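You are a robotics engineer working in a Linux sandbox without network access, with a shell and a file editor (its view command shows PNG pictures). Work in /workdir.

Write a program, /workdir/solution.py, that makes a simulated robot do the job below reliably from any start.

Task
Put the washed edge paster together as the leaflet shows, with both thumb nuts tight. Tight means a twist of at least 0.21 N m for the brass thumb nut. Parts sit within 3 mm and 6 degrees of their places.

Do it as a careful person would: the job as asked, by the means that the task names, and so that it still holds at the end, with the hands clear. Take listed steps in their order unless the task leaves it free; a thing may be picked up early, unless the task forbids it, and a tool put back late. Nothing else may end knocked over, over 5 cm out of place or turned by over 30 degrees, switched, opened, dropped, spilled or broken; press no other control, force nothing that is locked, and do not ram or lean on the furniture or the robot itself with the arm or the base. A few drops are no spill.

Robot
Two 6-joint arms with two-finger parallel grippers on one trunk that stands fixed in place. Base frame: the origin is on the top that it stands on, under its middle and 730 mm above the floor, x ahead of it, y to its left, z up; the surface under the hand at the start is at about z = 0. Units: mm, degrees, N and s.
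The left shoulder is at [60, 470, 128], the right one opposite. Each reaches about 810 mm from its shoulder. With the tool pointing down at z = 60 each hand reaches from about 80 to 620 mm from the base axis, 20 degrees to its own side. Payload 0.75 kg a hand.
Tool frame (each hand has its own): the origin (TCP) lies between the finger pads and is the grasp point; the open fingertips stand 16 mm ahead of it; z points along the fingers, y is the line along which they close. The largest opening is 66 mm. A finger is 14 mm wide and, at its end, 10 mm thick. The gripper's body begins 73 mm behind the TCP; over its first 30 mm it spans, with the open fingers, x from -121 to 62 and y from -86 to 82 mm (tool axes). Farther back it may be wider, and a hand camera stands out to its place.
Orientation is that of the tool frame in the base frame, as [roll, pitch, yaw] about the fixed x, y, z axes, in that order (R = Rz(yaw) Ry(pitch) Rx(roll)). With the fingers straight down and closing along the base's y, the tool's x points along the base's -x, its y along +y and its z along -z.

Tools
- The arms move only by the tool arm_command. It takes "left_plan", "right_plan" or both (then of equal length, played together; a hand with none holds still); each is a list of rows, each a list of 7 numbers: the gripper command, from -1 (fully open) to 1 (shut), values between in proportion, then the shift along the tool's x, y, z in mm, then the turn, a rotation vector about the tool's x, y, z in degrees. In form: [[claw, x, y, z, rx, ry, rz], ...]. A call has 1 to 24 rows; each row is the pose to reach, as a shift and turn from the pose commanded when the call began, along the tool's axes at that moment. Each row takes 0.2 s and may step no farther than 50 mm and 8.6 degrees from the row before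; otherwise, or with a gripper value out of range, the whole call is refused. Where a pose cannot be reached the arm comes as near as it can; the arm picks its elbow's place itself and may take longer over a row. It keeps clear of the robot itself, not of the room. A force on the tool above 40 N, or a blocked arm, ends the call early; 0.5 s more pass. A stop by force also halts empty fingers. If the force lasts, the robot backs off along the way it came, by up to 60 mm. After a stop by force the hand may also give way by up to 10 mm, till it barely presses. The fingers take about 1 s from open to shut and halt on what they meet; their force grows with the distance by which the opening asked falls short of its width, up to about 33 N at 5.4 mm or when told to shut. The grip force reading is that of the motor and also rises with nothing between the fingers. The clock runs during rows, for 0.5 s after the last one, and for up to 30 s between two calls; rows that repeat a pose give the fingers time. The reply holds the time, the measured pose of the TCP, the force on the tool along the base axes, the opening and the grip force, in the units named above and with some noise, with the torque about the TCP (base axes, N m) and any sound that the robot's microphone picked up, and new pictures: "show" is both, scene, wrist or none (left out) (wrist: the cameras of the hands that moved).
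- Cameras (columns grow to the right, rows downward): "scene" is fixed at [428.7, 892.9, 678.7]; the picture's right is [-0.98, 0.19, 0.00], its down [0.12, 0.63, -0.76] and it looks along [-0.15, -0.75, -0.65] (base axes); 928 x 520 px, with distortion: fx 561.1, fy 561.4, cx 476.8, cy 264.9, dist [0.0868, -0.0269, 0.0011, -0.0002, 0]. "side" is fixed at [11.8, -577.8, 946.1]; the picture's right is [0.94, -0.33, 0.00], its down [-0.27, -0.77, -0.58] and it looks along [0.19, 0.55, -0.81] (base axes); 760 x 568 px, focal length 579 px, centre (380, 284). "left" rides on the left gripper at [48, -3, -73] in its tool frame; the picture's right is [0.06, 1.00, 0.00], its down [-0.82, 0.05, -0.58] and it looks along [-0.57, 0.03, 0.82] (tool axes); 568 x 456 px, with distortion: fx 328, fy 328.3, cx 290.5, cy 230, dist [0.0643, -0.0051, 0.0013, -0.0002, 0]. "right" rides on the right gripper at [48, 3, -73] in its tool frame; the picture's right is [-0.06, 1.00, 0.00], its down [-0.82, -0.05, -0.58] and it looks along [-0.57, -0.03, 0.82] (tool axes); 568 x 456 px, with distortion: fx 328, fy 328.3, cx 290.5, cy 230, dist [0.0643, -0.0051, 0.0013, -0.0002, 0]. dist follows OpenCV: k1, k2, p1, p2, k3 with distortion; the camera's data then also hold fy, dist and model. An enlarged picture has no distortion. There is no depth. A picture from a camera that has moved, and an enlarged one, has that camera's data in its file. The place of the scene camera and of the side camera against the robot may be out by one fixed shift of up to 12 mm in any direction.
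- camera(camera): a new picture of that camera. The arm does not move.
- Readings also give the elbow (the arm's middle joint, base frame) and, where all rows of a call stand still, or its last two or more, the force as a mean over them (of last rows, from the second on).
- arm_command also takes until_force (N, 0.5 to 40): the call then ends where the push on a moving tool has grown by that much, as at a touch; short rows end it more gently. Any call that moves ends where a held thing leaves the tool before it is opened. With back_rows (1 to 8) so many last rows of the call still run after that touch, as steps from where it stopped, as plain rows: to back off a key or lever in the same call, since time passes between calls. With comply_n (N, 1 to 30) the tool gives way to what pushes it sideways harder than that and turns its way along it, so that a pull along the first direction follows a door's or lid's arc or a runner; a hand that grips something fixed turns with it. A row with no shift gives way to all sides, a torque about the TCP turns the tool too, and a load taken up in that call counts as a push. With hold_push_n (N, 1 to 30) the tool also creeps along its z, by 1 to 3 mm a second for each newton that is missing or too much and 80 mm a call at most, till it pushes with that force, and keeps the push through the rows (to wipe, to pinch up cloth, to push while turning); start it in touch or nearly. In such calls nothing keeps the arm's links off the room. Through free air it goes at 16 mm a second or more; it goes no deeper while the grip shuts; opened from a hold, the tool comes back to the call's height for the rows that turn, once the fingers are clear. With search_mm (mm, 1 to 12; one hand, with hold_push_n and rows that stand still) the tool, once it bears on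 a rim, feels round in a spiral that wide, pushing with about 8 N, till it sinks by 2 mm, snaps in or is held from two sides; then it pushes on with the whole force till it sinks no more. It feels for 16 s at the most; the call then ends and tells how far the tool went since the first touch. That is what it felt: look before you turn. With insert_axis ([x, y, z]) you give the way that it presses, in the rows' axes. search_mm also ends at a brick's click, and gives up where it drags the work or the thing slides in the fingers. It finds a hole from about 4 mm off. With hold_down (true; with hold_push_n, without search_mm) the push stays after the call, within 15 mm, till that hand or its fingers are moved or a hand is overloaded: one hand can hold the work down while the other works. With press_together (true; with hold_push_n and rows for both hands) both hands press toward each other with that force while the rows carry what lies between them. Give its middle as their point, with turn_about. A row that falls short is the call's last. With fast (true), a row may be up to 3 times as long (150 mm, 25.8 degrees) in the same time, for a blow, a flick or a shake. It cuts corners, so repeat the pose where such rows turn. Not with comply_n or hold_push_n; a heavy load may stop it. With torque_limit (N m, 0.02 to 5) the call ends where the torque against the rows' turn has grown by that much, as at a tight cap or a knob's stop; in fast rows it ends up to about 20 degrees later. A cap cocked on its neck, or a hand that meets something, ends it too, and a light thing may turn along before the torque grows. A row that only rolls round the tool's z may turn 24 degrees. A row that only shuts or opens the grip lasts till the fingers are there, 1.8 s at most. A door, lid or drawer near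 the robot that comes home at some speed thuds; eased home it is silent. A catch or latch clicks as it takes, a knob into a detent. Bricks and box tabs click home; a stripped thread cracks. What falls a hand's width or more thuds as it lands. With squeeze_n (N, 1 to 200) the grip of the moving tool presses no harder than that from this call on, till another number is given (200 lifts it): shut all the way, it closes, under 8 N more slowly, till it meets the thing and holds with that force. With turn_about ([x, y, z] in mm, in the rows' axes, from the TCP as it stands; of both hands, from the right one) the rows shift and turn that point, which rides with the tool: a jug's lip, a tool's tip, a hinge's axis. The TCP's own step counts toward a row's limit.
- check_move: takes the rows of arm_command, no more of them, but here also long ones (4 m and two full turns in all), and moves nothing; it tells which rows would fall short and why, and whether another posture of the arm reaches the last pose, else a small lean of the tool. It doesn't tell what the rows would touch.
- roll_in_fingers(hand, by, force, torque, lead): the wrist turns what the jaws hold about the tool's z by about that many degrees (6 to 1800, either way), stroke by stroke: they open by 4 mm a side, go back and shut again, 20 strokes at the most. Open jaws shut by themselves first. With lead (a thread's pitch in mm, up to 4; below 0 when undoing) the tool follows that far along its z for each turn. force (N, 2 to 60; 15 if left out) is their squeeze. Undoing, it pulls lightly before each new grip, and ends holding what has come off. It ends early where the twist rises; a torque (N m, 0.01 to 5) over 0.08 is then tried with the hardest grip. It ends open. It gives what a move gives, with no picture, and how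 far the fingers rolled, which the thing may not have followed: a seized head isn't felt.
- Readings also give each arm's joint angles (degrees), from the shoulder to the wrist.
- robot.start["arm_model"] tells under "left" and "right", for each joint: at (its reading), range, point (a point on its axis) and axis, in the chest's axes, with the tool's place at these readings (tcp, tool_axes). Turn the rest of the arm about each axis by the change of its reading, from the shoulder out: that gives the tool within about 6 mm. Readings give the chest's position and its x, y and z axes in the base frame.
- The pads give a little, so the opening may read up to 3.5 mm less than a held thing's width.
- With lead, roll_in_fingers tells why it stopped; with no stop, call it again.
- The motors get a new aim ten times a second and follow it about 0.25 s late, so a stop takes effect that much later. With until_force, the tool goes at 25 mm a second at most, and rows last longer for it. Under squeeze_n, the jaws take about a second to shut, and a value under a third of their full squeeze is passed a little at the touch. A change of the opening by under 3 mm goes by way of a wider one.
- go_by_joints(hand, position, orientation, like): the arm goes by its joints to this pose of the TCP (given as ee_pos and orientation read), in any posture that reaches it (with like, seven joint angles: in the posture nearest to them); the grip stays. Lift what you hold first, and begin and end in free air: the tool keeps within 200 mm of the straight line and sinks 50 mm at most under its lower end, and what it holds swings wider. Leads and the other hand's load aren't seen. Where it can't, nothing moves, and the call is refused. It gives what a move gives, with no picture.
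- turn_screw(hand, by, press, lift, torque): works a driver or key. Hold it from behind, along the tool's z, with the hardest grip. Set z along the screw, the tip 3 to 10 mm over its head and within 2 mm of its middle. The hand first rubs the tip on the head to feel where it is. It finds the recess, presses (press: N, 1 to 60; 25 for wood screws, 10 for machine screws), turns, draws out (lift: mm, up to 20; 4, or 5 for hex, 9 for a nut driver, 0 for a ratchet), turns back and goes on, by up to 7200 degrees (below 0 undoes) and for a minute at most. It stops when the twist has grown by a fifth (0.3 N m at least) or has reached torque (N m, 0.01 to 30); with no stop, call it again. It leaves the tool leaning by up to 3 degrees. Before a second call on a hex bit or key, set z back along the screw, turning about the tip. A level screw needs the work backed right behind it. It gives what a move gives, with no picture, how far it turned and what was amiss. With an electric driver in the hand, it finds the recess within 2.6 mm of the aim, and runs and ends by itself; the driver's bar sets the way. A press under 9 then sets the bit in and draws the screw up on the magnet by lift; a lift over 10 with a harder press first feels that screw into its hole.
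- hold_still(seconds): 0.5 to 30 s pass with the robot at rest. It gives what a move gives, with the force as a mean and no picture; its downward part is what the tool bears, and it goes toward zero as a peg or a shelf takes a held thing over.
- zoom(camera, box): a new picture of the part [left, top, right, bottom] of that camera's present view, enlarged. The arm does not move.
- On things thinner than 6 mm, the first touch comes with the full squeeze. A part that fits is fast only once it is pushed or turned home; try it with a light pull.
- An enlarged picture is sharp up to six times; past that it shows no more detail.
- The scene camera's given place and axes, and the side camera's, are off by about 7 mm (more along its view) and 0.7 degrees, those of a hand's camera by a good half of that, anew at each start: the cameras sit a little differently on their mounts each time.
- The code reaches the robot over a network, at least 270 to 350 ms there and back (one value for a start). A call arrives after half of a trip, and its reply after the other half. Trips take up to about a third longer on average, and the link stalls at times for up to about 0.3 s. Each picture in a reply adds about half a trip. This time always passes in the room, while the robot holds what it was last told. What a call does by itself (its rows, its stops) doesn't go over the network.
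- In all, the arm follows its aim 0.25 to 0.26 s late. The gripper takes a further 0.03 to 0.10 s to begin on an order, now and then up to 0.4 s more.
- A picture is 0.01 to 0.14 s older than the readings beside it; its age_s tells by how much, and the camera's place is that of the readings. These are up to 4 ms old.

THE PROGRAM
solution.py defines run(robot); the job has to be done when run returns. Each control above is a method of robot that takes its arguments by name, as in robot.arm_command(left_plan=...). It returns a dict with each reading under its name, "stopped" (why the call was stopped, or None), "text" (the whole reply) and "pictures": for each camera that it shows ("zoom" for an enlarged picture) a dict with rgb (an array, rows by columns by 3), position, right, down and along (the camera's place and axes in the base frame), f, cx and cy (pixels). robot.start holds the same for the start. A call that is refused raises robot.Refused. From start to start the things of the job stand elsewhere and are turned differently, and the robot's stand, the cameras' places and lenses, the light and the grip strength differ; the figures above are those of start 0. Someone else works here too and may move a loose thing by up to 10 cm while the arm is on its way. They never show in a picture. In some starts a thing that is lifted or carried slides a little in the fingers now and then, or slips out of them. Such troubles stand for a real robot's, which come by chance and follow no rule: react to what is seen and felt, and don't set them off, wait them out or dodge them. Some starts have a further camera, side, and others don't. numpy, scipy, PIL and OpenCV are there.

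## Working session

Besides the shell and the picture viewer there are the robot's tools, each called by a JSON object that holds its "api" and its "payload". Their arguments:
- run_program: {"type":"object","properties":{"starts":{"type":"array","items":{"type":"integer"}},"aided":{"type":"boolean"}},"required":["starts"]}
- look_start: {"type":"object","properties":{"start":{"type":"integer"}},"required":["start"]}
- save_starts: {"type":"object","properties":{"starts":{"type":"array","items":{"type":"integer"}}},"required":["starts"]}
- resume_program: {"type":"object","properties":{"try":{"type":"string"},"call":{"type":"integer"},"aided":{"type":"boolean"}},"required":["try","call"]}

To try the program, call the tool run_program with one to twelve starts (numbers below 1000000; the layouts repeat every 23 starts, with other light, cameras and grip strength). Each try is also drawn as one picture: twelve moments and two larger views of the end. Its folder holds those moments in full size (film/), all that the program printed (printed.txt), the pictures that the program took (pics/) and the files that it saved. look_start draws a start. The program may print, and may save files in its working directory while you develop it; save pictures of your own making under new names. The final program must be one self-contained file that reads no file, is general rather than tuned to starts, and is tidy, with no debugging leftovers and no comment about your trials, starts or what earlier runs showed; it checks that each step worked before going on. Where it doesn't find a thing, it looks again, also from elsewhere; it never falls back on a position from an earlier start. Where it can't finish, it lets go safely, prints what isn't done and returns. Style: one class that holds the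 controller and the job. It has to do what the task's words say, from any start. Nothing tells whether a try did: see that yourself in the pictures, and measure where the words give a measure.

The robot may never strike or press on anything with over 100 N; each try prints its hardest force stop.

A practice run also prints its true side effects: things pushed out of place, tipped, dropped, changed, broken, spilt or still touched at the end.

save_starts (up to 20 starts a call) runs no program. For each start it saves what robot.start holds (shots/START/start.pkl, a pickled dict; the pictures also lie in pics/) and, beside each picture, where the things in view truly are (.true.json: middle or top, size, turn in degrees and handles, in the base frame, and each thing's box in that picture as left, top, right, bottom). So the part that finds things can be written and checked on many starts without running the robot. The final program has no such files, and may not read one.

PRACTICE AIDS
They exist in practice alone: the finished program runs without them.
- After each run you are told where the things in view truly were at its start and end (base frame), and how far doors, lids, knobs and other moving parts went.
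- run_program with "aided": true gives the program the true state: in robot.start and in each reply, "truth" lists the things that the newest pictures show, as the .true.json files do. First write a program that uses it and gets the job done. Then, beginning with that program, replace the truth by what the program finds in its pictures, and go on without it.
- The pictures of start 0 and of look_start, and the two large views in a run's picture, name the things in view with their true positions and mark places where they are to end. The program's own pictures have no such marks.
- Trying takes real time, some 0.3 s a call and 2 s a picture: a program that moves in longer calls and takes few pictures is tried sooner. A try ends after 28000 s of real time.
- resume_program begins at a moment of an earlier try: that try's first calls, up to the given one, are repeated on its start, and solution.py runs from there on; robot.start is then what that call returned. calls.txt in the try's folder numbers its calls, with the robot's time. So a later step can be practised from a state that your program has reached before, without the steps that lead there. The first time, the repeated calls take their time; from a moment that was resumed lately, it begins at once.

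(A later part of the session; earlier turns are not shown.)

{"api": "run_program", "payload": {"starts": [191,192,193,194,195,197,198,199,200,201]}}

```text
start 191: the program ran to its end; ended at 1152 s after 620 calls; force stops 0; side effects: none; picture: runs/066_start191/film.png
truly, at the start (base frame, mm): edge paster frame middle [273.0, 30.0, 59.0], turned -84.0 degrees; white paste trough middle [323.0, 211.0, 13.0], turned -137.0 degrees; brass bearing middle [106.0, 115.0, 12.0], turned -137.0 degrees; blue bearing middle [460.0, 172.0, 17.0], turned -15.0 degrees; keeper plate middle [98.0, -148.0, 6.0], turned 147.0 degrees; brass bearing middle [432.0, 106.0, 12.0], turned -115.0 degrees; blue bearing middle [236.0, 441.0, 17.0], turned 174.0 degrees; keeper plate middle [453.0, -172.0, 6.0], turned 122.0 degrees; steel paste roller middle [515.0, -338.0, 26.0], turned -29.0 degrees; grey rubber roller middle [188.0, -289.0, 15.0], turned 51.0 degrees; red paste wiper middle [289.0, 321.0, 38.0], turned 142.0 degrees; yellow feed table middle [468.0, 333.0, 39.0], turned -123.0 degrees; brass thumb nut middle [377.0, -154.0, 9.0], turned -80.0 degrees; brass thumb nut middle [139.0, -272.0, 9.0], turned -27.0 degrees; roller cradle middle [420.0, -310.0, 18.0], turned -90.0 degrees; leaflet middle [625.0, 33.0, 133.0], turned -90.0 degrees
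truly, at the end (base frame, mm): edge paster frame middle [273.0, 30.0, 59.0], turned -84.0 degrees; white paste trough middle [282.0, 30.0, 27.0], turned -84.0 degrees; brass bearing middle [290.0, -46.0, 46.0], turned 96.0 degrees; blue bearing middle [273.0, 109.0, 75.0], turned 96.0 degrees; keeper plate middle [273.0, 108.0, 99.0], turned -84.0 degrees; brass bearing middle [273.0, 109.0, 46.0], turned -84.0 degrees; blue bearing middle [290.0, -47.0, 75.0], turned 96.0 degrees; keeper plate middle [289.0, -46.0, 99.0], turned -84.0 degrees; steel paste roller middle [283.0, 22.0, 52.0], turned -84.0 degrees; grey rubber roller middle [281.0, 31.0, 86.0], turned -84.0 degrees; red paste wiper middle [317.0, 35.0, 52.0], turned -84.0 degrees; yellow feed table middle [231.0, 26.0, 53.0], turned -84.0 degrees; brass thumb nut middle [312.0, -44.0, 113.0], turned -40.0 degrees; brass thumb nut middle [296.0, 111.0, 113.0], turned 78.0 degrees; letter a block middle [323.0, 586.0, 14.0], turned -90.0 degrees; letter e block middle [255.0, 586.0, 14.0], turned -96.0 degrees
The edge paster is put together, and both thumb nuts are tight.

start 192: the program ran to its end; ended at 1459 s after 719 calls; force stops 0; side effects: none; picture: runs/066_start192/film.png
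truly, at the start (base frame, mm): edge paster frame middle [312.0, -100.0, 59.0], turned -90.0 degrees; white paste trough middle [302.0, 123.0, 13.0], turned -31.0 degrees; brass bearing middle [275.0, 255.0, 12.0], turned -107.0 degrees; blue bearing middle [532.0, 204.0, 17.0], turned 25.0 degrees; keeper plate middle [452.0, -45.0, 6.0], turned -49.0 degrees; brass bearing middle [395.0, 67.0, 12.0], turned -46.0 degrees; blue bearing middle [148.0, 55.0, 17.0], turned -172.0 degrees; keeper plate middle [466.0, -186.0, 6.0], turned -110.0 degrees; steel paste roller middle [131.0, -199.0, 21.0], turned 71.0 degrees; grey rubber roller middle [412.0, -244.0, 15.0], turned -180.0 degrees; red paste wiper middle [129.0, 339.0, 16.0], turned 180.0 degrees; yellow feed table middle [420.0, 293.0, 39.0], turned 113.0 degrees; brass thumb nut middle [256.0, -414.0, 9.0], turned -157.0 degrees; brass thumb nut middle [387.0, -592.0, 9.0], turned -22.0 degrees; letter a block middle [323.0, 486.0, 14.0], turned -90.0 degrees; letter e block middle [255.0, 486.0, 14.0], turned -96.0 degrees
truly, at the end (base frame, mm): edge paster frame middle [312.0, -100.0, 59.0], turned -90.0 degrees; white paste trough middle [319.0, -100.0, 27.0], turned 90.0 degrees; brass bearing middle [320.0, -22.0, 46.0], turned 90.0 degrees; blue bearing middle [320.0, -22.0, 75.0], turned 90.0 degrees; keeper plate middle [320.0, -22.0, 99.0], turned -90.0 degrees; brass bearing middle [320.0, -178.0, 46.0], turned 90.0 degrees; blue bearing middle [320.0, -178.0, 75.0], turned -90.0 degrees; keeper plate middle [321.0, -178.0, 99.0], turned 90.0 degrees; steel paste roller middle [320.0, -110.0, 52.0], turned -90.0 degrees; grey rubber roller middle [321.0, -99.0, 86.0], turned -90.0 degrees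; red paste wiper middle [356.0, -101.0, 52.0], turned -90.0 degrees; yellow feed table middle [270.0, -100.0, 53.0], turned -90.0 degrees; brass thumb nut middle [343.0, -22.0, 113.0], turned 58.0 degrees; brass thumb nut middle [343.0, -178.0, 113.0], turned 73.0 degrees; letter a block middle [323.0, 486.0, 14.0], turned -90.0 degrees; letter h block middle [323.0, 548.0, 14.0], turned -82.0 degrees
The edge paster is put together, and both thumb nuts are tight.

start 193: the program ran to its end; ended at 1221 s after 644 calls; force stops 0; side effects: none; picture: runs/066_start193/film.png
truly, at the start (base frame, mm): edge paster frame middle [322.0, -98.0, 59.0], turned -86.0 degrees; white paste trough middle [157.0, 186.0, 13.0], turned -17.0 degrees; brass bearing middle [75.0, 297.0, 12.0], turned -130.0 degrees; blue bearing middle [274.0, 63.0, 17.0], turned -168.0 degrees; keeper plate middle [173.0, -195.0, 6.0], turned 78.0 degrees; brass bearing middle [470.0, 12.0, 12.0], turned -132.0 degrees; blue bearing middle [456.0, 298.0, 17.0], turned -90.0 degrees; keeper plate middle [176.0, -280.0, 6.0], turned -1.0 degrees; steel paste roller middle [358.0, -410.0, 34.0], turned -71.0 degrees; grey rubber roller middle [471.0, -160.0, 15.0], turned -108.0 degrees; red paste wiper middle [165.0, 95.0, 38.0], turned -162.0 degrees; yellow feed table middle [379.0, 99.0, 39.0], turned -13.0 degrees; brass thumb nut middle [256.0, -555.0, 9.0], turned 66.0 degrees; brass thumb nut middle [222.0, -387.0, 9.0], turned -49.0 degrees; roller cradle middle [388.0, -389.0, 18.0], turned -71.0 degrees; leaflet middle [624.0, -100.0, 133.0], turned -90.0 degrees
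truly, at the end (base frame, mm): edge paster frame middle [322.0, -99.0, 59.0], turned -86.0 degrees; white paste trough middle [329.0, -98.0, 27.0], turned -86.0 degrees; brass bearing middle [324.0, -20.0, 46.0], turned 94.0 degrees; blue bearing middle [335.0, -176.0, 75.0], turned 94.0 degrees; keeper plate middle [336.0, -176.0, 99.0], turned -86.0 degrees; brass bearing middle [336.0, -175.0, 46.0], turned 94.0 degrees; blue bearing middle [324.0, -21.0, 75.0], turned 94.0 degrees; keeper plate middle [324.0, -21.0, 99.0], turned -85.0 degrees; steel paste roller middle [331.0, -108.0, 52.0], turned -85.0 degrees; grey rubber roller middle [329.0, -99.0, 86.0], turned -86.0 degrees; red paste wiper middle [366.0, -95.0, 52.0], turned -85.0 degrees; yellow feed table middle [280.0, -101.0, 53.0], turned -86.0 degrees; brass thumb nut middle [347.0, -18.0, 113.0], turned -96.0 degrees; brass thumb nut middle [359.0, -174.0, 113.0], turned 59.0 degrees; letter a block middle [323.0, 486.0, 14.0], turned -90.0 degrees; letter h block middle [323.0, 548.0, 14.0], turned -82.0 degrees
Trouble: the thumb nut is not where it was.
The edge paster is put together, and both thumb nuts are tight.

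start 194: the program ran to its end; ended at 1427 s after 763 calls; force stops 0; side effects: none; picture: runs/066_start194/film.png
truly, at the start (base frame, mm): edge paster frame middle [267.0, -78.0, 59.0], turned -85.0 degrees; white paste trough middle [271.0, 288.0, 13.0], turned 31.0 degrees; brass bearing middle [537.0, 248.0, 12.0], turned -97.0 degrees; blue bearing middle [135.0, -59.0, 17.0], turned -14.0 degrees; keeper plate middle [87.0, -6.0, 6.0], turned -8.0 degrees; brass bearing middle [62.0, 286.0, 12.0], turned 102.0 degrees; blue bearing middle [125.0, 177.0, 17.0], turned -142.0 degrees; keeper plate middle [179.0, -286.0, 6.0], turned -78.0 degrees; steel paste roller middle [343.0, -318.0, 34.0], turned -97.0 degrees; grey rubber roller middle [447.0, -189.0, 20.0], turned 90.0 degrees; red paste wiper middle [236.0, 105.0, 38.0], turned 100.0 degrees; yellow feed table middle [393.0, 146.0, 39.0], turned -104.0 degrees; brass thumb nut middle [94.0, -222.0, 9.0], turned 174.0 degrees; brass thumb nut middle [259.0, -255.0, 9.0], turned -147.0 degrees; letter a block middle [273.0, 536.0, 14.0], turned -90.0 degrees; letter e block middle [205.0, 536.0, 14.0], turned -96.0 degrees
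truly, at the end (base frame, mm): edge paster frame middle [267.0, -78.0, 59.0], turned -85.0 degrees; white paste trough middle [275.0, -77.0, 27.0], turned 95.0 degrees; brass bearing middle [282.0, -155.0, 46.0], turned 95.0 degrees; blue bearing middle [282.0, -155.0, 75.0], turned -85.0 degrees; keeper plate middle [268.0, 1.0, 99.0], turned -85.0 degrees; brass bearing middle [268.0, 1.0, 46.0], turned 95.0 degrees; blue bearing middle [268.0, 1.0, 75.0], turned 95.0 degrees; keeper plate middle [282.0, -155.0, 99.0], turned -85.0 degrees; steel paste roller middle [275.0, -87.0, 52.0], turned -85.0 degrees; grey rubber roller middle [275.0, -76.0, 86.0], turned -85.0 degrees; red paste wiper middle [311.0, -74.0, 52.0], turned -85.0 degrees; yellow feed table middle [225.0, -81.0, 53.0], turned -85.0 degrees; brass thumb nut middle [291.0, 3.0, 113.0], turned -113.0 degrees; brass thumb nut middle [305.0, -153.0, 113.0], turned -163.0 degrees; letter a block middle [273.0, 536.0, 14.0], turned -90.0 degrees; letter h block middle [273.0, 598.0, 14.0], turned -82.0 degrees
Trouble: the thumb nut is not where it was.
The edge paster is put together, and both thumb nuts are tight.

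start 195: the program ran to its end; ended at 1358 s after 833 calls; force stops 0; side effects: none; picture: runs/066_start195/film.png
truly, at the start (base frame, mm): edge paster frame middle [354.0, -1.0, 59.0], turned -6.0 degrees; white paste trough middle [223.0, 165.0, 13.0], turned -49.0 degrees; brass bearing middle [542.0, 319.0, 12.0], turned 68.0 degrees; blue bearing middle [200.0, 415.0, 17.0], turned -31.0 degrees; keeper plate middle [268.0, -178.0, 6.0], turned -68.0 degrees; brass bearing middle [336.0, 283.0, 12.0], turned -161.0 degrees; blue bearing middle [399.0, 317.0, 17.0], turned -1.0 degrees; keeper plate middle [128.0, 58.0, 6.0], turned -94.0 degrees; steel paste roller middle [363.0, -247.0, 34.0], turned -90.0 degrees; grey rubber roller middle [134.0, -238.0, 15.0], turned 135.0 degrees; red paste wiper middle [206.0, 293.0, 38.0], turned -3.0 degrees; yellow feed table middle [458.0, 196.0, 39.0], turned -97.0 degrees; brass thumb nut middle [76.0, -296.0, 9.0], turned -14.0 degrees; brass thumb nut middle [492.0, -316.0, 9.0], turned -3.0 degrees; roller cradle middle [398.0, -237.0, 18.0], turned -90.0 degrees; leaflet middle [619.0, 2.0, 133.0], turned -91.0 degrees
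truly, at the end (base frame, mm): edge paster frame middle [354.0, -1.0, 59.0], turned -6.0 degrees; white paste trough middle [354.0, 7.0, 27.0], turned 174.0 degrees; brass bearing middle [432.0, -1.0, 46.0], turned -6.0 degrees; blue bearing middle [432.0, -1.0, 75.0], turned 174.0 degrees; keeper plate middle [431.0, -1.0, 99.0], turned 174.0 degrees; brass bearing middle [276.0, 14.0, 46.0], turned 174.0 degrees; blue bearing middle [277.0, 14.0, 75.0], turned -6.0 degrees; keeper plate middle [278.0, 14.0, 99.0], turned 174.0 degrees; steel paste roller middle [363.0, 6.0, 52.0], turned -6.0 degrees; grey rubber roller middle [354.0, 6.0, 86.0], turned 174.0 degrees; red paste wiper middle [358.0, 44.0, 52.0], turned -6.0 degrees; yellow feed table middle [349.0, -43.0, 53.0], turned -6.0 degrees; brass thumb nut middle [434.0, 22.0, 113.0], turned 35.0 degrees; brass thumb nut middle [279.0, 37.0, 113.0], turned -99.0 degrees; brown bag bundle middle [190.0, -650.0, 71.0], turned -90.0 degrees; letter a block middle [323.0, 636.0, 14.0], turned -90.0 degrees
The edge paster is put together, and both thumb nuts are tight.

start 197: the program ran to its end; ended at 1272 s after 645 calls; force stops 0; side effects: none; picture: runs/066_start197/film.png
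truly, at the start (base frame, mm): edge paster frame middle [323.0, -22.0, 59.0], turned -102.0 degrees; white paste trough middle [48.0, 142.0, 13.0], turned 64.0 degrees; brass bearing middle [402.0, 271.0, 12.0], turned -3.0 degrees; blue bearing middle [190.0, 262.0, 17.0], turned 46.0 degrees; keeper plate middle [184.0, -197.0, 6.0], turned 25.0 degrees; brass bearing middle [553.0, 341.0, 12.0], turned 111.0 degrees; blue bearing middle [335.0, 460.0, 17.0], turned 178.0 degrees; keeper plate middle [156.0, -65.0, 6.0], turned 162.0 degrees; steel paste roller middle [435.0, -286.0, 26.0], turned -14.0 degrees; grey rubber roller middle [258.0, -421.0, 15.0], turned 79.0 degrees; red paste wiper middle [326.0, 188.0, 38.0], turned -135.0 degrees; yellow feed table middle [325.0, 342.0, 39.0], turned 89.0 degrees; brass thumb nut middle [81.0, -130.0, 9.0], turned -101.0 degrees; brass thumb nut middle [197.0, -345.0, 9.0], turned -123.0 degrees; roller cradle middle [399.0, -264.0, 18.0], turned -92.0 degrees; leaflet middle [605.0, 66.0, 133.0], turned -90.0 degrees
truly, at the end (base frame, mm): edge paster frame middle [323.0, -22.0, 59.0], turned -102.0 degrees; white paste trough middle [331.0, -24.0, 27.0], turned 78.0 degrees; brass bearing middle [347.0, 53.0, 46.0], turned 78.0 degrees; blue bearing middle [347.0, 52.0, 75.0], turned -102.0 degrees; keeper plate middle [316.0, -99.0, 99.0], turned 78.0 degrees; brass bearing middle [315.0, -101.0, 46.0], turned 78.0 degrees; blue bearing middle [315.0, -100.0, 75.0], turned -102.0 degrees; keeper plate middle [348.0, 52.0, 99.0], turned 78.0 degrees; steel paste roller middle [329.0, -35.0, 52.0], turned -102.0 degrees; grey rubber roller middle [331.0, -24.0, 86.0], turned 78.0 degrees; red paste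 wiper middle [367.0, -31.0, 52.0], turned -102.0 degrees; yellow feed table middle [282.0, -13.0, 53.0], turned -102.0 degrees; brass thumb nut middle [370.0, 48.0, 113.0], turned -98.0 degrees; brass thumb nut middle [337.0, -105.0, 113.0], turned -163.0 degrees; letter a block middle [323.0, 586.0, 14.0], turned -90.0 degrees; letter e block middle [255.0, 586.0, 14.0], turned -96.0 degrees
The edge paster is put together, and both thumb nuts are tight.

start 198: the program ran to its end; ended at 1276 s after 656 calls; force stops 0; side effects: none; picture: runs/066_start198/film.png
truly, at the start (base frame, mm): edge paster frame middle [400.0, -23.0, 59.0], turned 103.0 degrees; white paste trough middle [232.0, 171.0, 13.0], turned -117.0 degrees; brass bearing middle [446.0, 214.0, 12.0], turned 132.0 degrees; blue bearing middle [319.0, 424.0, 17.0], turned 5.0 degrees; keeper plate middle [241.0, -92.0, 6.0], turned -91.0 degrees; brass bearing middle [73.0, 185.0, 12.0], turned 58.0 degrees; blue bearing middle [127.0, 20.0, 17.0], turned -71.0 degrees; keeper plate middle [276.0, -316.0, 6.0], turned -12.0 degrees; steel paste roller middle [399.0, -267.0, 34.0], turned -101.0 degrees; grey rubber roller middle [247.0, -291.0, 15.0], turned 71.0 degrees; red paste wiper middle [122.0, -47.0, 38.0], turned 164.0 degrees; yellow feed table middle [408.0, 347.0, 39.0], turned -24.0 degrees; brass thumb nut middle [236.0, -147.0, 9.0], turned -133.0 degrees; brass thumb nut middle [222.0, -465.0, 9.0], turned 140.0 degrees; roller cradle middle [435.0, -264.0, 18.0], turned -101.0 degrees; leaflet middle [624.0, -50.0, 133.0], turned -90.0 degrees
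truly, at the end (base frame, mm): edge paster frame middle [399.0, -24.0, 59.0], turned 103.0 degrees; white paste trough middle [392.0, -26.0, 27.0], turned 103.0 degrees; brass bearing middle [374.0, 50.0, 46.0], turned 103.0 degrees; blue bearing middle [374.0, 50.0, 75.0], turned 103.0 degrees; keeper plate middle [375.0, 51.0, 99.0], turned -77.0 degrees; brass bearing middle [408.0, -102.0, 46.0], turned 103.0 degrees; blue bearing middle [408.0, -103.0, 75.0], turned -77.0 degrees; keeper plate middle [408.0, -103.0, 99.0], turned 102.0 degrees; steel paste roller middle [389.0, -17.0, 52.0], turned 103.0 degrees; grey rubber roller middle [391.0, -27.0, 86.0], turned 103.0 degrees; red paste wiper middle [356.0, -33.0, 52.0], turned 103.0 degrees; yellow feed table middle [440.0, -15.0, 53.0], turned 103.0 degrees; brass thumb nut middle [386.0, -107.0, 113.0], turned 1.0 degrees; brass thumb nut middle [352.0, 45.0, 113.0], turned 32.0 degrees; letter a block middle [323.0, 536.0, 14.0], turned -90.0 degrees; letter e block middle [255.0, 536.0, 14.0], turned -96.0 degrees
Trouble: the trough is not where it was.
The edge paster is put together, and both thumb nuts are tight.

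start 199: the program ran to its end; ended at 1314 s after 675 calls; force stops 0; side effects: none; picture: runs/066_start199/film.png
truly, at the start (base frame, mm): edge paster frame middle [337.0, -14.0, 59.0], turned -111.0 degrees; white paste trough middle [294.0, 211.0, 13.0], turned -145.0 degrees; brass bearing middle [363.0, 302.0, 12.0], turned 53.0 degrees; blue bearing middle [183.0, 30.0, 17.0], turned 159.0 degrees; keeper plate middle [475.0, -352.0, 6.0], turned 137.0 degrees; brass bearing middle [426.0, 147.0, 12.0], turned -103.0 degrees; blue bearing middle [76.0, 268.0, 17.0], turned -107.0 degrees; keeper plate middle [201.0, -299.0, 6.0], turned 33.0 degrees; steel paste roller middle [316.0, -290.0, 34.0], turned -81.0 degrees; grey rubber roller middle [245.0, -264.0, 17.0], turned -111.0 degrees; red paste wiper middle [283.0, 407.0, 38.0], turned -84.0 degrees; yellow feed table middle [413.0, 414.0, 39.0], turned -90.0 degrees; brass thumb nut middle [274.0, -442.0, 9.0], turned -72.0 degrees; brass thumb nut middle [111.0, 22.0, 9.0], turned 104.0 degrees; roller cradle middle [349.0, -275.0, 18.0], turned -81.0 degrees; letter a block middle [323.0, 586.0, 14.0], turned -90.0 degrees
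truly, at the end (base frame, mm): edge paster frame middle [336.0, -14.0, 59.0], turned -111.0 degrees; white paste trough middle [344.0, -17.0, 27.0], turned 68.0 degrees; brass bearing middle [315.0, -90.0, 46.0], turned -111.0 degrees; blue bearing middle [315.0, -90.0, 75.0], turned -111.0 degrees; keeper plate middle [315.0, -90.0, 99.0], turned -111.0 degrees; brass bearing middle [372.0, 56.0, 46.0], turned -111.0 degrees; blue bearing middle [372.0, 56.0, 75.0], turned -111.0 degrees; keeper plate middle [373.0, 55.0, 99.0], turned -111.0 degrees; steel paste roller middle [340.0, -27.0, 52.0], turned -111.0 degrees; grey rubber roller middle [343.0, -18.0, 86.0], turned 69.0 degrees; red paste wiper middle [378.0, -31.0, 52.0], turned -111.0 degrees; yellow feed table middle [297.0, 1.0, 53.0], turned -111.0 degrees; brass thumb nut middle [337.0, -98.0, 113.0], turned -96.0 degrees; brass thumb nut middle [394.0, 47.0, 113.0], turned 102.0 degrees; letter a block middle [323.0, 586.0, 14.0], turned -90.0 degrees; letter e block middle [255.0, 586.0, 14.0], turned -96.0 degrees
The edge paster is put together, and both thumb nuts are tight.

start 200: the program ran to its end; ended at 1567 s after 842 calls; force stops 0; side effects: none; picture: runs/066_start200/film.png
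truly, at the start (base frame, mm): edge paster frame middle [314.0, 30.0, 59.0], turned -89.0 degrees; white paste trough middle [420.0, 227.0, 13.0], turned 7.0 degrees; brass bearing middle [457.0, 319.0, 12.0], turned -19.0 degrees; blue bearing middle [430.0, 139.0, 17.0], turned 103.0 degrees; keeper plate middle [406.0, -143.0, 6.0], turned 46.0 degrees; brass bearing middle [376.0, 446.0, 12.0], turned -7.0 degrees; blue bearing middle [201.0, 408.0, 17.0], turned -108.0 degrees; keeper plate middle [204.0, -317.0, 6.0], turned -6.0 degrees; steel paste roller middle [299.0, -431.0, 21.0], turned 163.0 degrees; grey rubber roller middle [200.0, -213.0, 15.0], turned -154.0 degrees; red paste wiper middle [162.0, 292.0, 38.0], turned -131.0 degrees; yellow feed table middle [278.0, 283.0, 39.0], turned 131.0 degrees; brass thumb nut middle [162.0, -36.0, 9.0], turned 74.0 degrees; brass thumb nut middle [133.0, -311.0, 9.0], turned 62.0 degrees; roller cradle middle [395.0, -270.0, 18.0], turned -90.0 degrees; leaflet middle [617.0, 48.0, 133.0], turned -89.0 degrees
truly, at the end (base frame, mm): edge paster frame middle [313.0, 30.0, 59.0], turned -89.0 degrees; white paste trough middle [321.0, 30.0, 27.0], turned -89.0 degrees; brass bearing middle [320.0, 109.0, 46.0], turned -89.0 degrees; blue bearing middle [320.0, 109.0, 75.0], turned -89.0 degrees; keeper plate middle [322.0, -47.0, 99.0], turned -89.0 degrees; brass bearing middle [322.0, -47.0, 46.0], turned -89.0 degrees; blue bearing middle [322.0, -49.0, 75.0], turned 91.0 degrees; keeper plate middle [320.0, 109.0, 99.0], turned 91.0 degrees; steel paste roller middle [321.0, 21.0, 52.0], turned -89.0 degrees; grey rubber roller middle [321.0, 29.0, 86.0], turned 91.0 degrees; red paste wiper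 middle [357.0, 31.0, 52.0], turned -89.0 degrees; yellow feed table middle [271.0, 30.0, 53.0], turned -89.0 degrees; brass thumb nut middle [343.0, 108.0, 113.0], turned 104.0 degrees; brass thumb nut middle [345.0, -48.0, 113.0], turned 166.0 degrees; letter a block middle [323.0, 586.0, 14.0], turned -90.0 degrees; letter e block middle [255.0, 586.0, 14.0], turned -96.0 degrees
The keeper plate has slid to the fingertips, and is set down again.
The keeper plate has slid to the fingertips, and is set down again.
Trouble: the thumb nut has left the fingers.
Trouble: the left hand was held up: stopped in row 1 (left hand): the held thing left the tool; the commanded pose is now the measured one.
The edge paster is put together, and both thumb nuts are tight.

start 201: the program ran to its end; ended at 1192 s after 615 calls; force stops 0; side effects: none; picture: runs/066_start201/film.png
truly, at the start (base frame, mm): edge paster frame middle [186.0, -66.0, 59.0], turned -22.0 degrees; white paste trough middle [339.0, 301.0, 13.0], turned -3.0 degrees; brass bearing middle [332.0, 116.0, 12.0], turned 67.0 degrees; blue bearing middle [398.0, 18.0, 17.0], turned 166.0 degrees; keeper plate middle [49.0, -222.0, 6.0], turned 100.0 degrees; brass bearing middle [453.0, 45.0, 12.0], turned -8.0 degrees; blue bearing middle [83.0, 109.0, 17.0], turned -79.0 degrees; keeper plate middle [207.0, -235.0, 6.0], turned 177.0 degrees; steel paste roller middle [496.0, -394.0, 26.0], turned -20.0 degrees; grey rubber roller middle [224.0, -396.0, 15.0], turned 98.0 degrees; red paste wiper middle [284.0, 193.0, 38.0], turned -1.0 degrees; yellow feed table middle [60.0, 200.0, 39.0], turned 9.0 degrees; brass thumb nut middle [367.0, -148.0, 9.0], turned -176.0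 degrees; brass thumb nut middle [320.0, -222.0, 9.0], turned -87.0 degrees; letter a block middle [323.0, 486.0, 14.0], turned -90.0 degrees; letter e block middle [255.0, 486.0, 14.0], turned -96.0 degrees
truly, at the end (base frame, mm): edge paster frame middle [186.0, -66.0, 59.0], turned -22.0 degrees; white paste trough middle [189.0, -59.0, 27.0], turned 158.0 degrees; brass bearing middle [116.0, -29.0, 46.0], turned -22.0 degrees; blue bearing middle [261.0, -89.0, 75.0], turned 158.0 degrees; keeper plate middle [117.0, -30.0, 99.0], turned 158.0 degrees; brass bearing middle [260.0, -89.0, 46.0], turned -23.0 degrees; blue bearing middle [116.0, -29.0, 75.0], turned -22.0 degrees; keeper plate middle [260.0, -89.0, 99.0], turned 158.0 degrees; steel paste roller middle [197.0, -63.0, 52.0], turned -22.0 degrees; grey rubber roller middle [189.0, -59.0, 86.0], turned 158.0 degrees; red paste wiper middle [203.0, -26.0, 52.0], turned -22.0 degrees; yellow feed table middle [170.0, -106.0, 53.0], turned -22.0 degrees; brass thumb nut middle [270.0, -67.0, 113.0], turned -124.0 degrees; brass thumb nut middle [126.0, -8.0, 113.0], turned 39.0 degrees; letter a block middle [323.0, 486.0, 14.0], turned -90.0 degrees; letter h block middle [323.0, 548.0, 14.0], turned -82.0 degrees
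The edge paster is put together, and both thumb nuts are tight.
```

```bash
cd /workdir; cmp solution.py old/final2.py && echo same; ls runs/066_start200; for d in runs/066_start*; do echo "== $d"; cat $d/printed.txt; done; grep -n -i "twist\|torque" runs/066_start200/calls.txt | tail -12 | cut -c1-330; grep -n "TIGHT\|def tighten" solution.py
```

```text
same
calls.txt
film
film.png
pics
printed.txt
solution.py
== runs/066_start191
The edge paster is put together, and both thumb nuts are tight.
== runs/066_start192
The edge paster is put together, and both thumb nuts are tight.
== runs/066_start193
Trouble: the thumb nut is not where it was.
The edge paster is put together, and both thumb nuts are tight.
== runs/066_start194
Trouble: the thumb nut is not where it was.
The edge paster is put together, and both thumb nuts are tight.
== runs/066_start195
The edge paster is put together, and both thumb nuts are tight.
== runs/066_start197
The edge paster is put together, and both thumb nuts are tight.
== runs/066_start198
Trouble: the trough is not where it was.
The edge paster is put together, and both thumb nuts are tight.
== runs/066_start199
The edge paster is put together, and both thumb nuts are tight.
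== runs/066_start200
The keeper plate has slid to the fingertips, and is set down again.
The keeper plate has slid to the fingertips, and is set down again.
Trouble: the thumb nut has left the fingers.
Trouble: the left hand was held up: stopped in row 1 (left hand): the held thing left the tool; the commanded pose is now the measured one.
The edge paster is put together, and both thumb nuts are tight.
== runs/066_start201
The edge paster is put together, and both thumb nuts are tight.
689:KEEPER_TOP, THREAD_PITCH, TIGHT = 105.0, 1.5, 0.21
2404:            if min(twists[-2:]) > 1.4 * TIGHT or twists[-1] > 2 * TIGHT or (len(twists) > 5 and max(twists) < 0.08):
2419:        while max(twists) < 1.4 * TIGHT and sum(twist > 1.15 * TIGHT for twist in twists) < 2 and turned < 8 * 360:
2441:        if max(twists) < 1.15 * TIGHT or foot > KEEPER_TOP + 2.5:
```

View /workdir/runs/066_start200/film.png

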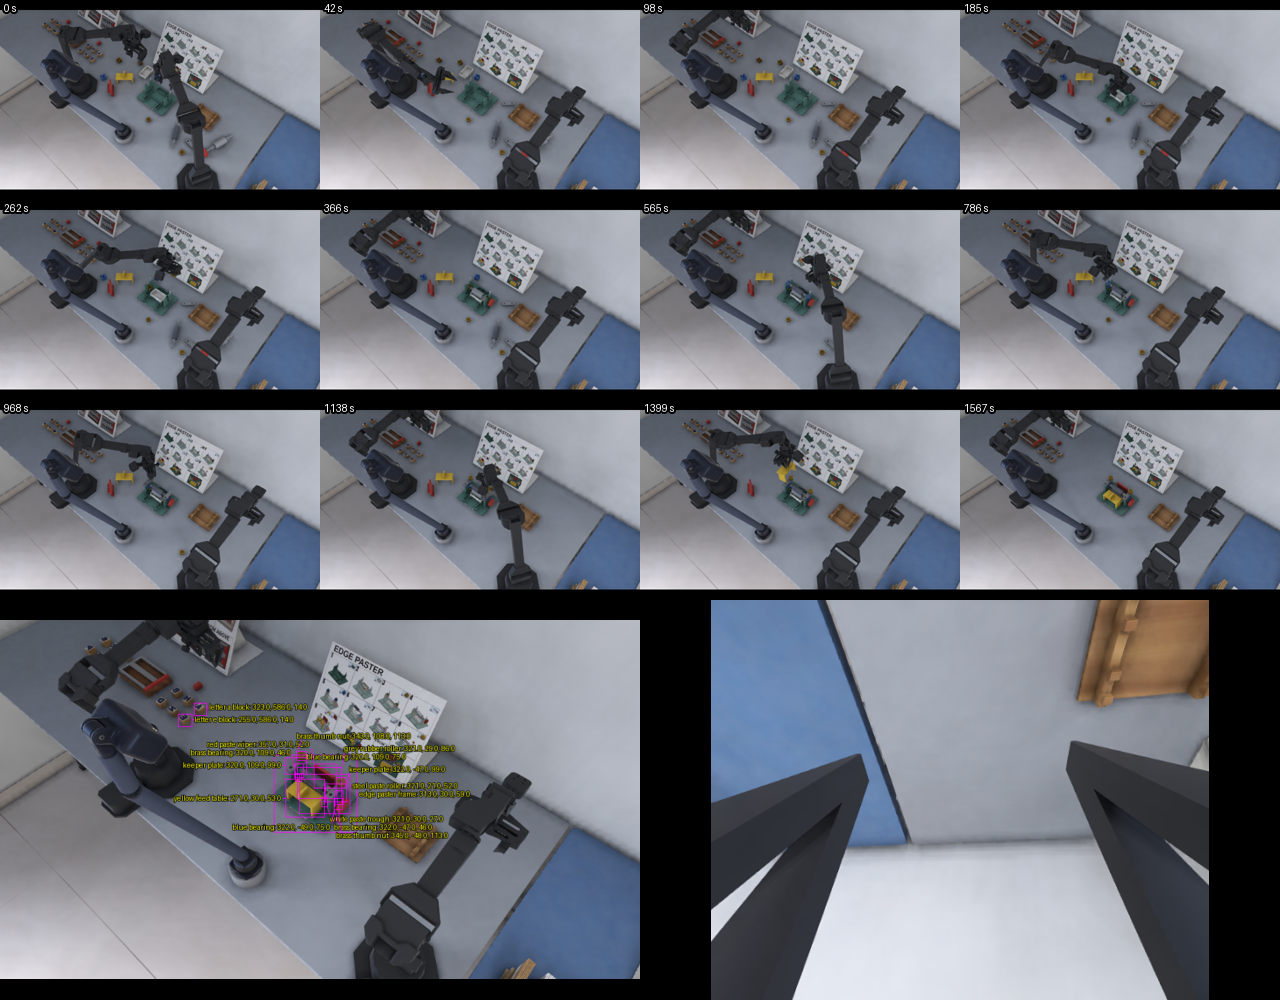

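```bash
cd /workdir; sed -n 2365,2450p solution.py; head -5 runs/066_start200/calls.txt | cut -c1-300; grep -n -i "left the tool\|thud\|stopped" runs/066_start*/calls.txt | cut -c1-260 | head -30; grep -n "has left the fingers" solution.py; ls runs/066_start200/pics | wc -l
```

```text
            tool = self.nut_grip(nut, nut.seat[2])
            postures = [lean_into_reach(arm, tool @ turn(Z, half), 9.0) for half in (0, 180)]
            for joints in [joints for joints in postures if joints is not None][:1]:
                spans = [[]]
                for wrist in range(-160, 161, 10):
                    pose = tool_at(arm, np.r_[joints[:5], wrist])
                    if (gap_to(self.obstacles(nut), hand_shape(NUT_OPENING), pose, 10.0) > 6
                            and clear_of_body(arm, pose, NUT_OPENING)):
                        spans[-1].append(wrist)
                    else:
                        spans.append([])
                span = max(spans, key=len)
                if len(span) > 8:
                    cost = strain(arm, np.r_[joints[:5], 0]) + 20 / len(span) + 500 * (1 + pose[2, 2])
                    options.append(Record(arm=arm, cost=cost, first=span[0], last=span[-1],
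                                          start=np.r_[joints[:5], span[0]]))
        if not options:
            raise RuntimeError("no hand can turn the thumb nut")
        return cheapest(options)

    def centre_on_nut(self, arm, nut, foot, heights=()):
        """Bring the open fingers round the nut, by way of these heights over it, without turning the wrist."""
        for tries, height in enumerate([*heights, 0, 0, 0, 0, 0, 0], -len(heights)):
            tool, now = raised(self.nut_grip(nut, foot), height), tool_at(arm, arm.reading)
            tool = tool @ turn(Z, yaw_of(inv(tool) @ now))
            miss, slack = (now - tool)[:3, 3], 1 + 0.3 * max(tries, 0)
            if np.linalg.norm(miss) > 5:
                self.glide(arm, tool, 6.0)
            elif np.linalg.norm(miss[:2]) > slack or abs(miss[2]) > slack + 0.5:
                self.ease(arm, tool)
            elif not height:
                return
        raise RuntimeError(f"the {arm.hand} hand does not get round the thumb nut")

    def pull_tight(self, arm, idle, last):
        """Turn on in small steps. Gives the highest twist, beyond that of the idle wrist, that the nut has taken."""
        twists = []
        while arm.aim[5] < last + 3 and len(twists) < 24:
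            twists.append(self.roll(arm, 2.5, 24).twist - idle)
            if min(twists[-2:]) > 1.4 * TIGHT or twists[-1] > 2 * TIGHT or (len(twists) > 5 and max(twists) < 0.08):
                break
        return max(twists, default=0.0)

    def screw_down(self, nut):
        """Run a nut down its stud, stroke by stroke, until it is tight, and see that it sits on the keeper plate."""
        strokes = self.plan_strokes(nut)
        arm, foot = strokes.arm, nut.pose[2, 3]
        self.take_turn(arm)
        self.open_wide(arm)
        self.travel(arm, lean_into_reach(arm, raised(tool_at(arm, strokes.start), 30)))
        self.refit_frame(self.look(arm))
        self.set_jaws(arm, NUT_OPENING)
        self.centre_on_nut(arm, nut, foot, (12, 5))
        idle, turned, twists = [0.05], 0.0, [0.0]
        while max(twists) < 1.4 * TIGHT and sum(twist > 1.15 * TIGHT for twist in twists) < 2 and turned < 8 * 360:
            self.roll(arm, strokes.first - arm.aim[5], 23)
            self.centre_on_nut(arm, nut, foot)
            self.set_jaws(arm, 0)
            if not self.holds(arm, nut):
                break
            start, felt, step = arm.reading[5], Record(stopped=None), 20 if foot > KEEPER_TOP + 2.5 else 8
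            while arm.aim[5] < strokes.last - 1 and not felt.stopped:
                felt = self.roll(arm, strokes.last - arm.aim[5], step, torque_limit=0.14)
                if not felt.stopped and felt.twist < 0.15:
                    idle.append(felt.twist)
            if felt.stopped and self.holds(arm, nut):
                twists.append(self.pull_tight(arm, np.median(idle), strokes.last))
            turned += max(arm.reading[5] - start, 120)
            foot = max(foot - THREAD_PITCH * (arm.reading[5] - start) / 360, KEEPER_TOP)
            nut.pose = self.seat_pose(nut.seat, nut.twin, foot)
            self.relax(arm)
            self.set_jaws(arm, NUT_OPENING)
        self.set_jaws(arm, NUT_OPENING)
        self.glide(arm, raised(tool_at(arm, arm.reading), 20), 6.0)
        foot = self.measure_seated(nut, arm, spread_of((0.3, 0.3, 1.5), 0.5))[2, 3] - self.frame.pose[2, 3]
        nut.pose = self.seat_pose(nut.seat, nut.twin, np.clip(foot, KEEPER_TOP, nut.seat[2]))
        if max(twists) < 1.15 * TIGHT or foot > KEEPER_TOP + 2.5:
            raise RuntimeError("the thumb nut is not tight yet")
        nut.tight = True

    # ------------------------------------------------------------ the job

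    def recover(self):
        """After any trouble: both hands empty and above the things, and the frame's place known."""
        for arm in self.arms:
            thing = arm.load
1 1.0 s go_by_joints
2 5.2 s arm_command
3 6.3 s go_by_joints
4 9.6 s arm_command
5 9.9 s camera
2009:            raise RuntimeError(f"the {thing.kind.name} has left the fingers")
226
```

```bash
cd /workdir; ls runs/066_start191/film; python3 - <<'E'
from PIL import Image
import glob
ds=sorted(glob.glob('runs/066_start*'))
W,H=480,270
out=Image.new('RGB',(W*4,H*3))
for i,d in enumerate(ds):
    f=sorted(x for x in glob.glob(d+'/film/*') if x.endswith(('png','jpg')))
    im=Image.open(d+'/film.png').convert('RGB')
    w,h=im.size
    last=[x for x in f][-1]
    print(d,last,len(f))
    out.paste(im.crop((960,400,1280,600)).resize((W,H),Image.LANCZOS),((i%4)*W,(i//4)*H))
out.save('/tmp/ends_066.png')
E
```

```text
00_0s.png
01_47s.png
02_77s.png
03_120s.png
04_204s.png
05_293s.png
06_365s.png
07_512s.png
08_708s.png
09_922s.png
10_1029s.png
11_1152s.png
runs/066_start191 runs/066_start191/film/11_1152s.png 12
runs/066_start192 runs/066_start192/film/11_1459s.png 12
runs/066_start193 runs/066_start193/film/11_1221s.png 12
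runs/066_start194 runs/066_start194/film/11_1427s.png 12
runs/066_start195 runs/066_start195/film/11_1358s.png 12
runs/066_start197 runs/066_start197/film/11_1272s.png 12
runs/066_start198 runs/066_start198/film/11_1276s.png 12
runs/066_start199 runs/066_start199/film/11_1314s.png 12
runs/066_start200 runs/066_start200/film/11_1567s.png 12
runs/066_start201 runs/066_start201/film/11_1192s.png 12
```

View /tmp/ends_066.png

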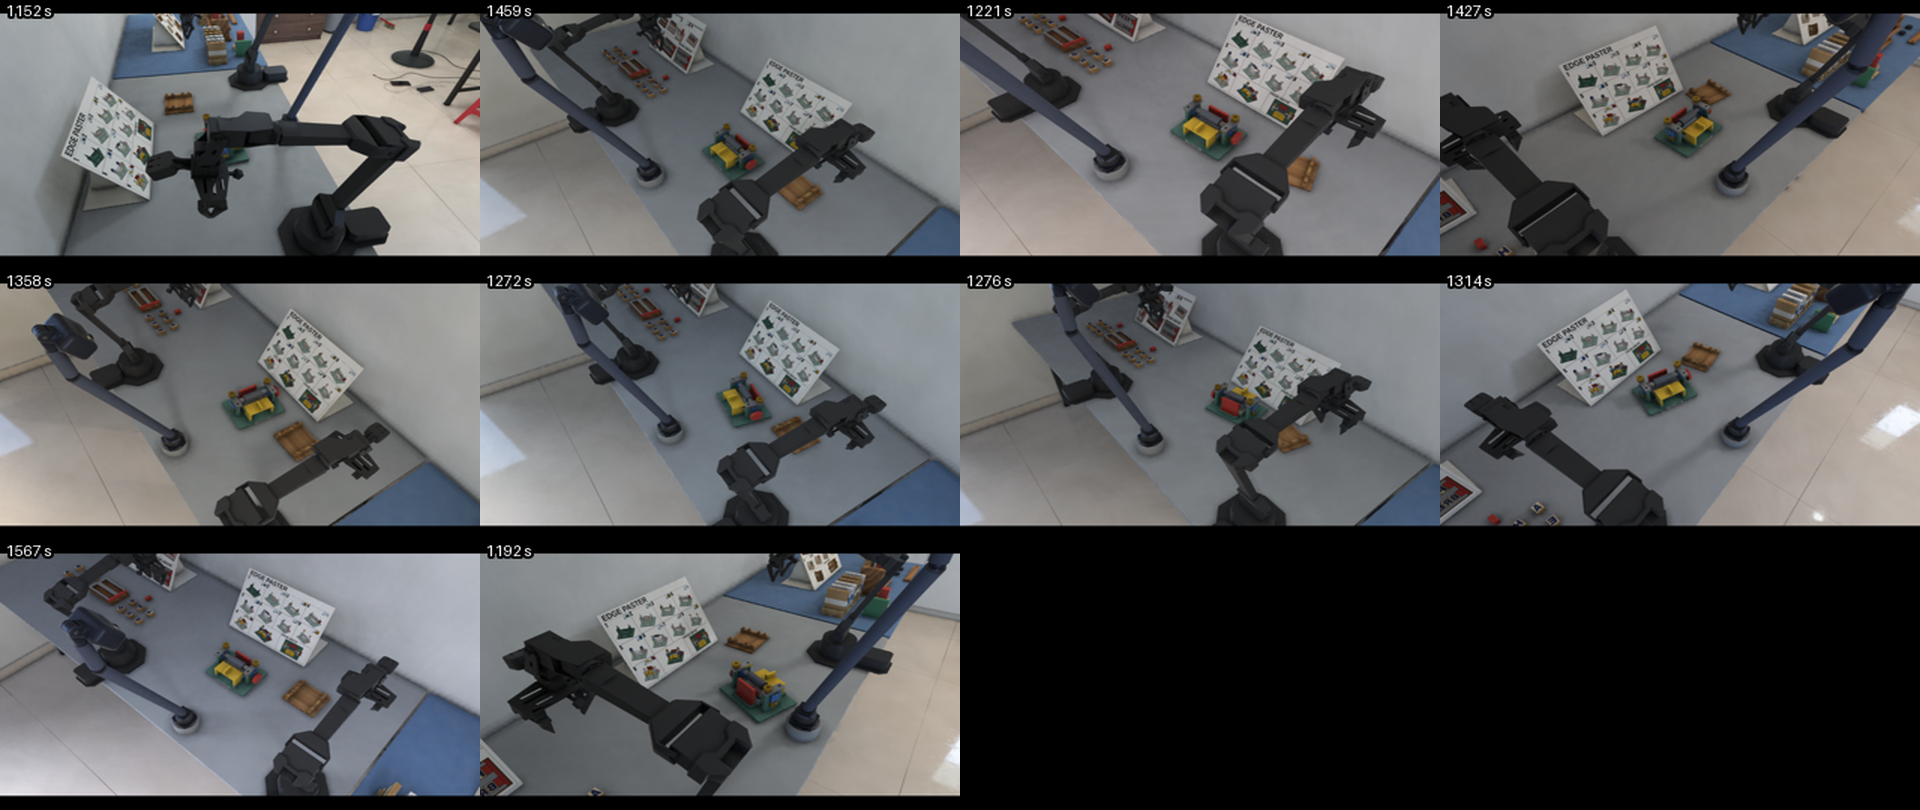

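```bash
cd /workdir; python3 - <<'E'
import numpy as np
# frame(x,y,yaw); trough, brass x2, blue x2, keeper x2, steel, rubber, wiper, table, nut x2
D={191:((273,30,-84),[(282,30),(290,-46),(273,109),(273,109),(290,-47),(273,108),(289,-46),(283,22),(281,31),(317,35),(231,26),(312,-44),(296,111)]),
192:((312,-100,-90),[(319,-100),(320,-22),(320,-178),(320,-22),(320,-178),(320,-22),(321,-178),(320,-110),(321,-99),(356,-101),(270,-100),(343,-22),(343,-178)]),
193:((322,-99,-86),[(329,-98),(324,-20),(336,-175),(335,-176),(324,-21),(336,-176),(324,-21),(331,-108),(329,-99),(366,-95),(280,-101),(347,-18),(359,-174)]),
194:((267,-78,-85),[(275,-77),(282,-155),(268,1),(282,-155),(268,1),(268,1),(282,-155),(275,-87),(275,-76),(311,-74),(225,-81),(291,3),(305,-153)]),
195:((354,-1,-6),[(354,7),(432,-1),(276,14),(432,-1),(277,14),(431,-1),(278,14),(363,6),(354,6),(358,44),(349,-43),(434,22),(279,37)]),
197:((323,-22,-102),[(331,-24),(347,53),(315,-101),(347,52),(315,-100),(316,-99),(348,52),(329,-35),(331,-24),(367,-31),(282,-13),(370,48),(337,-105)]),
198:((399,-24,103),[(392,-26),(374,50),(408,-102),(374,50),(408,-103),(375,51),(408,-103),(389,-17),(391,-27),(356,-33),(440,-15),(386,-107),(352,45)]),
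199:((336,-14,-111),[(344,-17),(315,-90),(372,56),(315,-90),(372,56),(315,-90),(373,55),(340,-27),(343,-18),(378,-31),(297,1),(337,-98),(394,47)]),
200:((313,30,-89),[(321,30),(320,109),(322,-47),(320,109),(322,-49),(322,-47),(320,109),(321,21),(321,29),(357,31),(271,30),(343,108),(345,-48)]),
201:((186,-66,-22),[(189,-59),(116,-29),(260,-89),(261,-89),(116,-29),(117,-30),(260,-89),(197,-63),(189,-59),(203,-26),(170,-106),(270,-67),(126,-8)])}
ref=np.array([(0,8)]+[(78,8)]*6+[(9.5,8),(0,8),(0,44),(0,-42),(78,31),(78,31)])
for k,((x,y,a),P) in D.items():
    c,s=np.cos(np.radians(a)),np.sin(np.radians(a))
    L=(np.array(P)-(x,y))@np.array([[c,-s],[s,c]])
    pair=[1,2,3,4,5,6,11,12]
    L[pair,0]=abs(L[pair,0])
    print(k,'worst mm',np.linalg.norm(L-ref,axis=1).max().round(1))
E
ls runs/066_start200/pics | sed -n '95,226p' | tr '\n' ' ' | cut -c1-1500; grep -v "arm_command\|go_by_joints\|camera" runs/066_start200/calls.txt | head
```

```text
191 worst mm 1.3
192 worst mm 1.4
193 worst mm 1.4
194 worst mm 1.3
195 worst mm 1.7
197 worst mm 2.0
198 worst mm 1.6
199 worst mm 1.8
200 worst mm 1.2
201 worst mm 1.8
240_left.json 240_left.png 250_left.json 250_left.png 259_left.json 259_left.png 263_left.json 263_left.png 265_left.json 265_left.png 281_left.json 281_left.png 285_right.json 285_right.png 295_right.json 295_right.png 298_right.json 298_right.png 301_right.json 301_right.png 315_right.json 315_right.png 317_right.json 317_right.png 326_right.json 326_right.png 330_right.json 330_right.png 333_right.json 333_right.png 345_right.json 345_right.png 353_right.json 353_right.png 362_right.json 362_right.png 371_right.json 371_right.png 373_right.json 373_right.png 375_right.json 375_right.png 385_right.json 385_right.png 393_right.json 393_right.png 395_right.json 395_right.png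 399_right.json 399_right.png 408_right.json 408_right.png 411_right.json 411_right.png 440_left.json 440_left.png 449_left.json 449_left.png 452_left.json 452_left.png 456_left.json 456_left.png 469_left.json 469_left.png 481_left.json 481_left.png 490_left.json 490_left.png 497_left.json 497_left.png 499_left.json 499_left.png 505_right.json 505_right.png 514_left.json 514_left.png 523_left.json 523_left.png 525_left.json 525_left.png 527_left.json 527_left.png 540_left.json 540_left.png 543_left.json 543_left.png 611_left.json 611_left.png 618_right.json 618_right.png 627_right.json 627_right.png 630_right.json 630_right.png 632_right.json 632_right.png 655_right.json 655_right.png 672_right.json 672_right.png 699_right.json 699_right.png 722_right.json 722_right.png 724_right.json 724_right.png 787_rig
136 301.8 s check_move
137 302.1 s check_move
170 366.3 s check_move
171 366.7 s check_move
172 367.1 s check_move
173 367.5 s check_move
174 368.0 s check_move
175 368.3 s check_move
176 368.8 s check_move
209 429.5 s check_move
```

```bash
cd /workdir; python3 - <<'E'
from PIL import Image, ImageDraw
import glob,os
fs=[f for f in sorted(glob.glob('runs/066_start200/pics/*.png')) if os.path.basename(f)[:3].isdigit() and 440<=int(os.path.basename(f)[:3])<=842]
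W,H=284,228
out=Image.new('RGB',(W*7,H*((len(fs)+6)//7)))
for i,f in enumerate(fs):
    im=Image.open(f).convert('RGB').resize((W,H)); ImageDraw.Draw(im).text((4,4),os.path.basename(f),fill=(255,255,0))
    out.paste(im,((i%7)*W,(i//7)*H))
out.save('/tmp/s200.png'); print(len(fs))
E
cmp solution.py runs/066_start200/solution.py && echo same
```

```text
36
same
```

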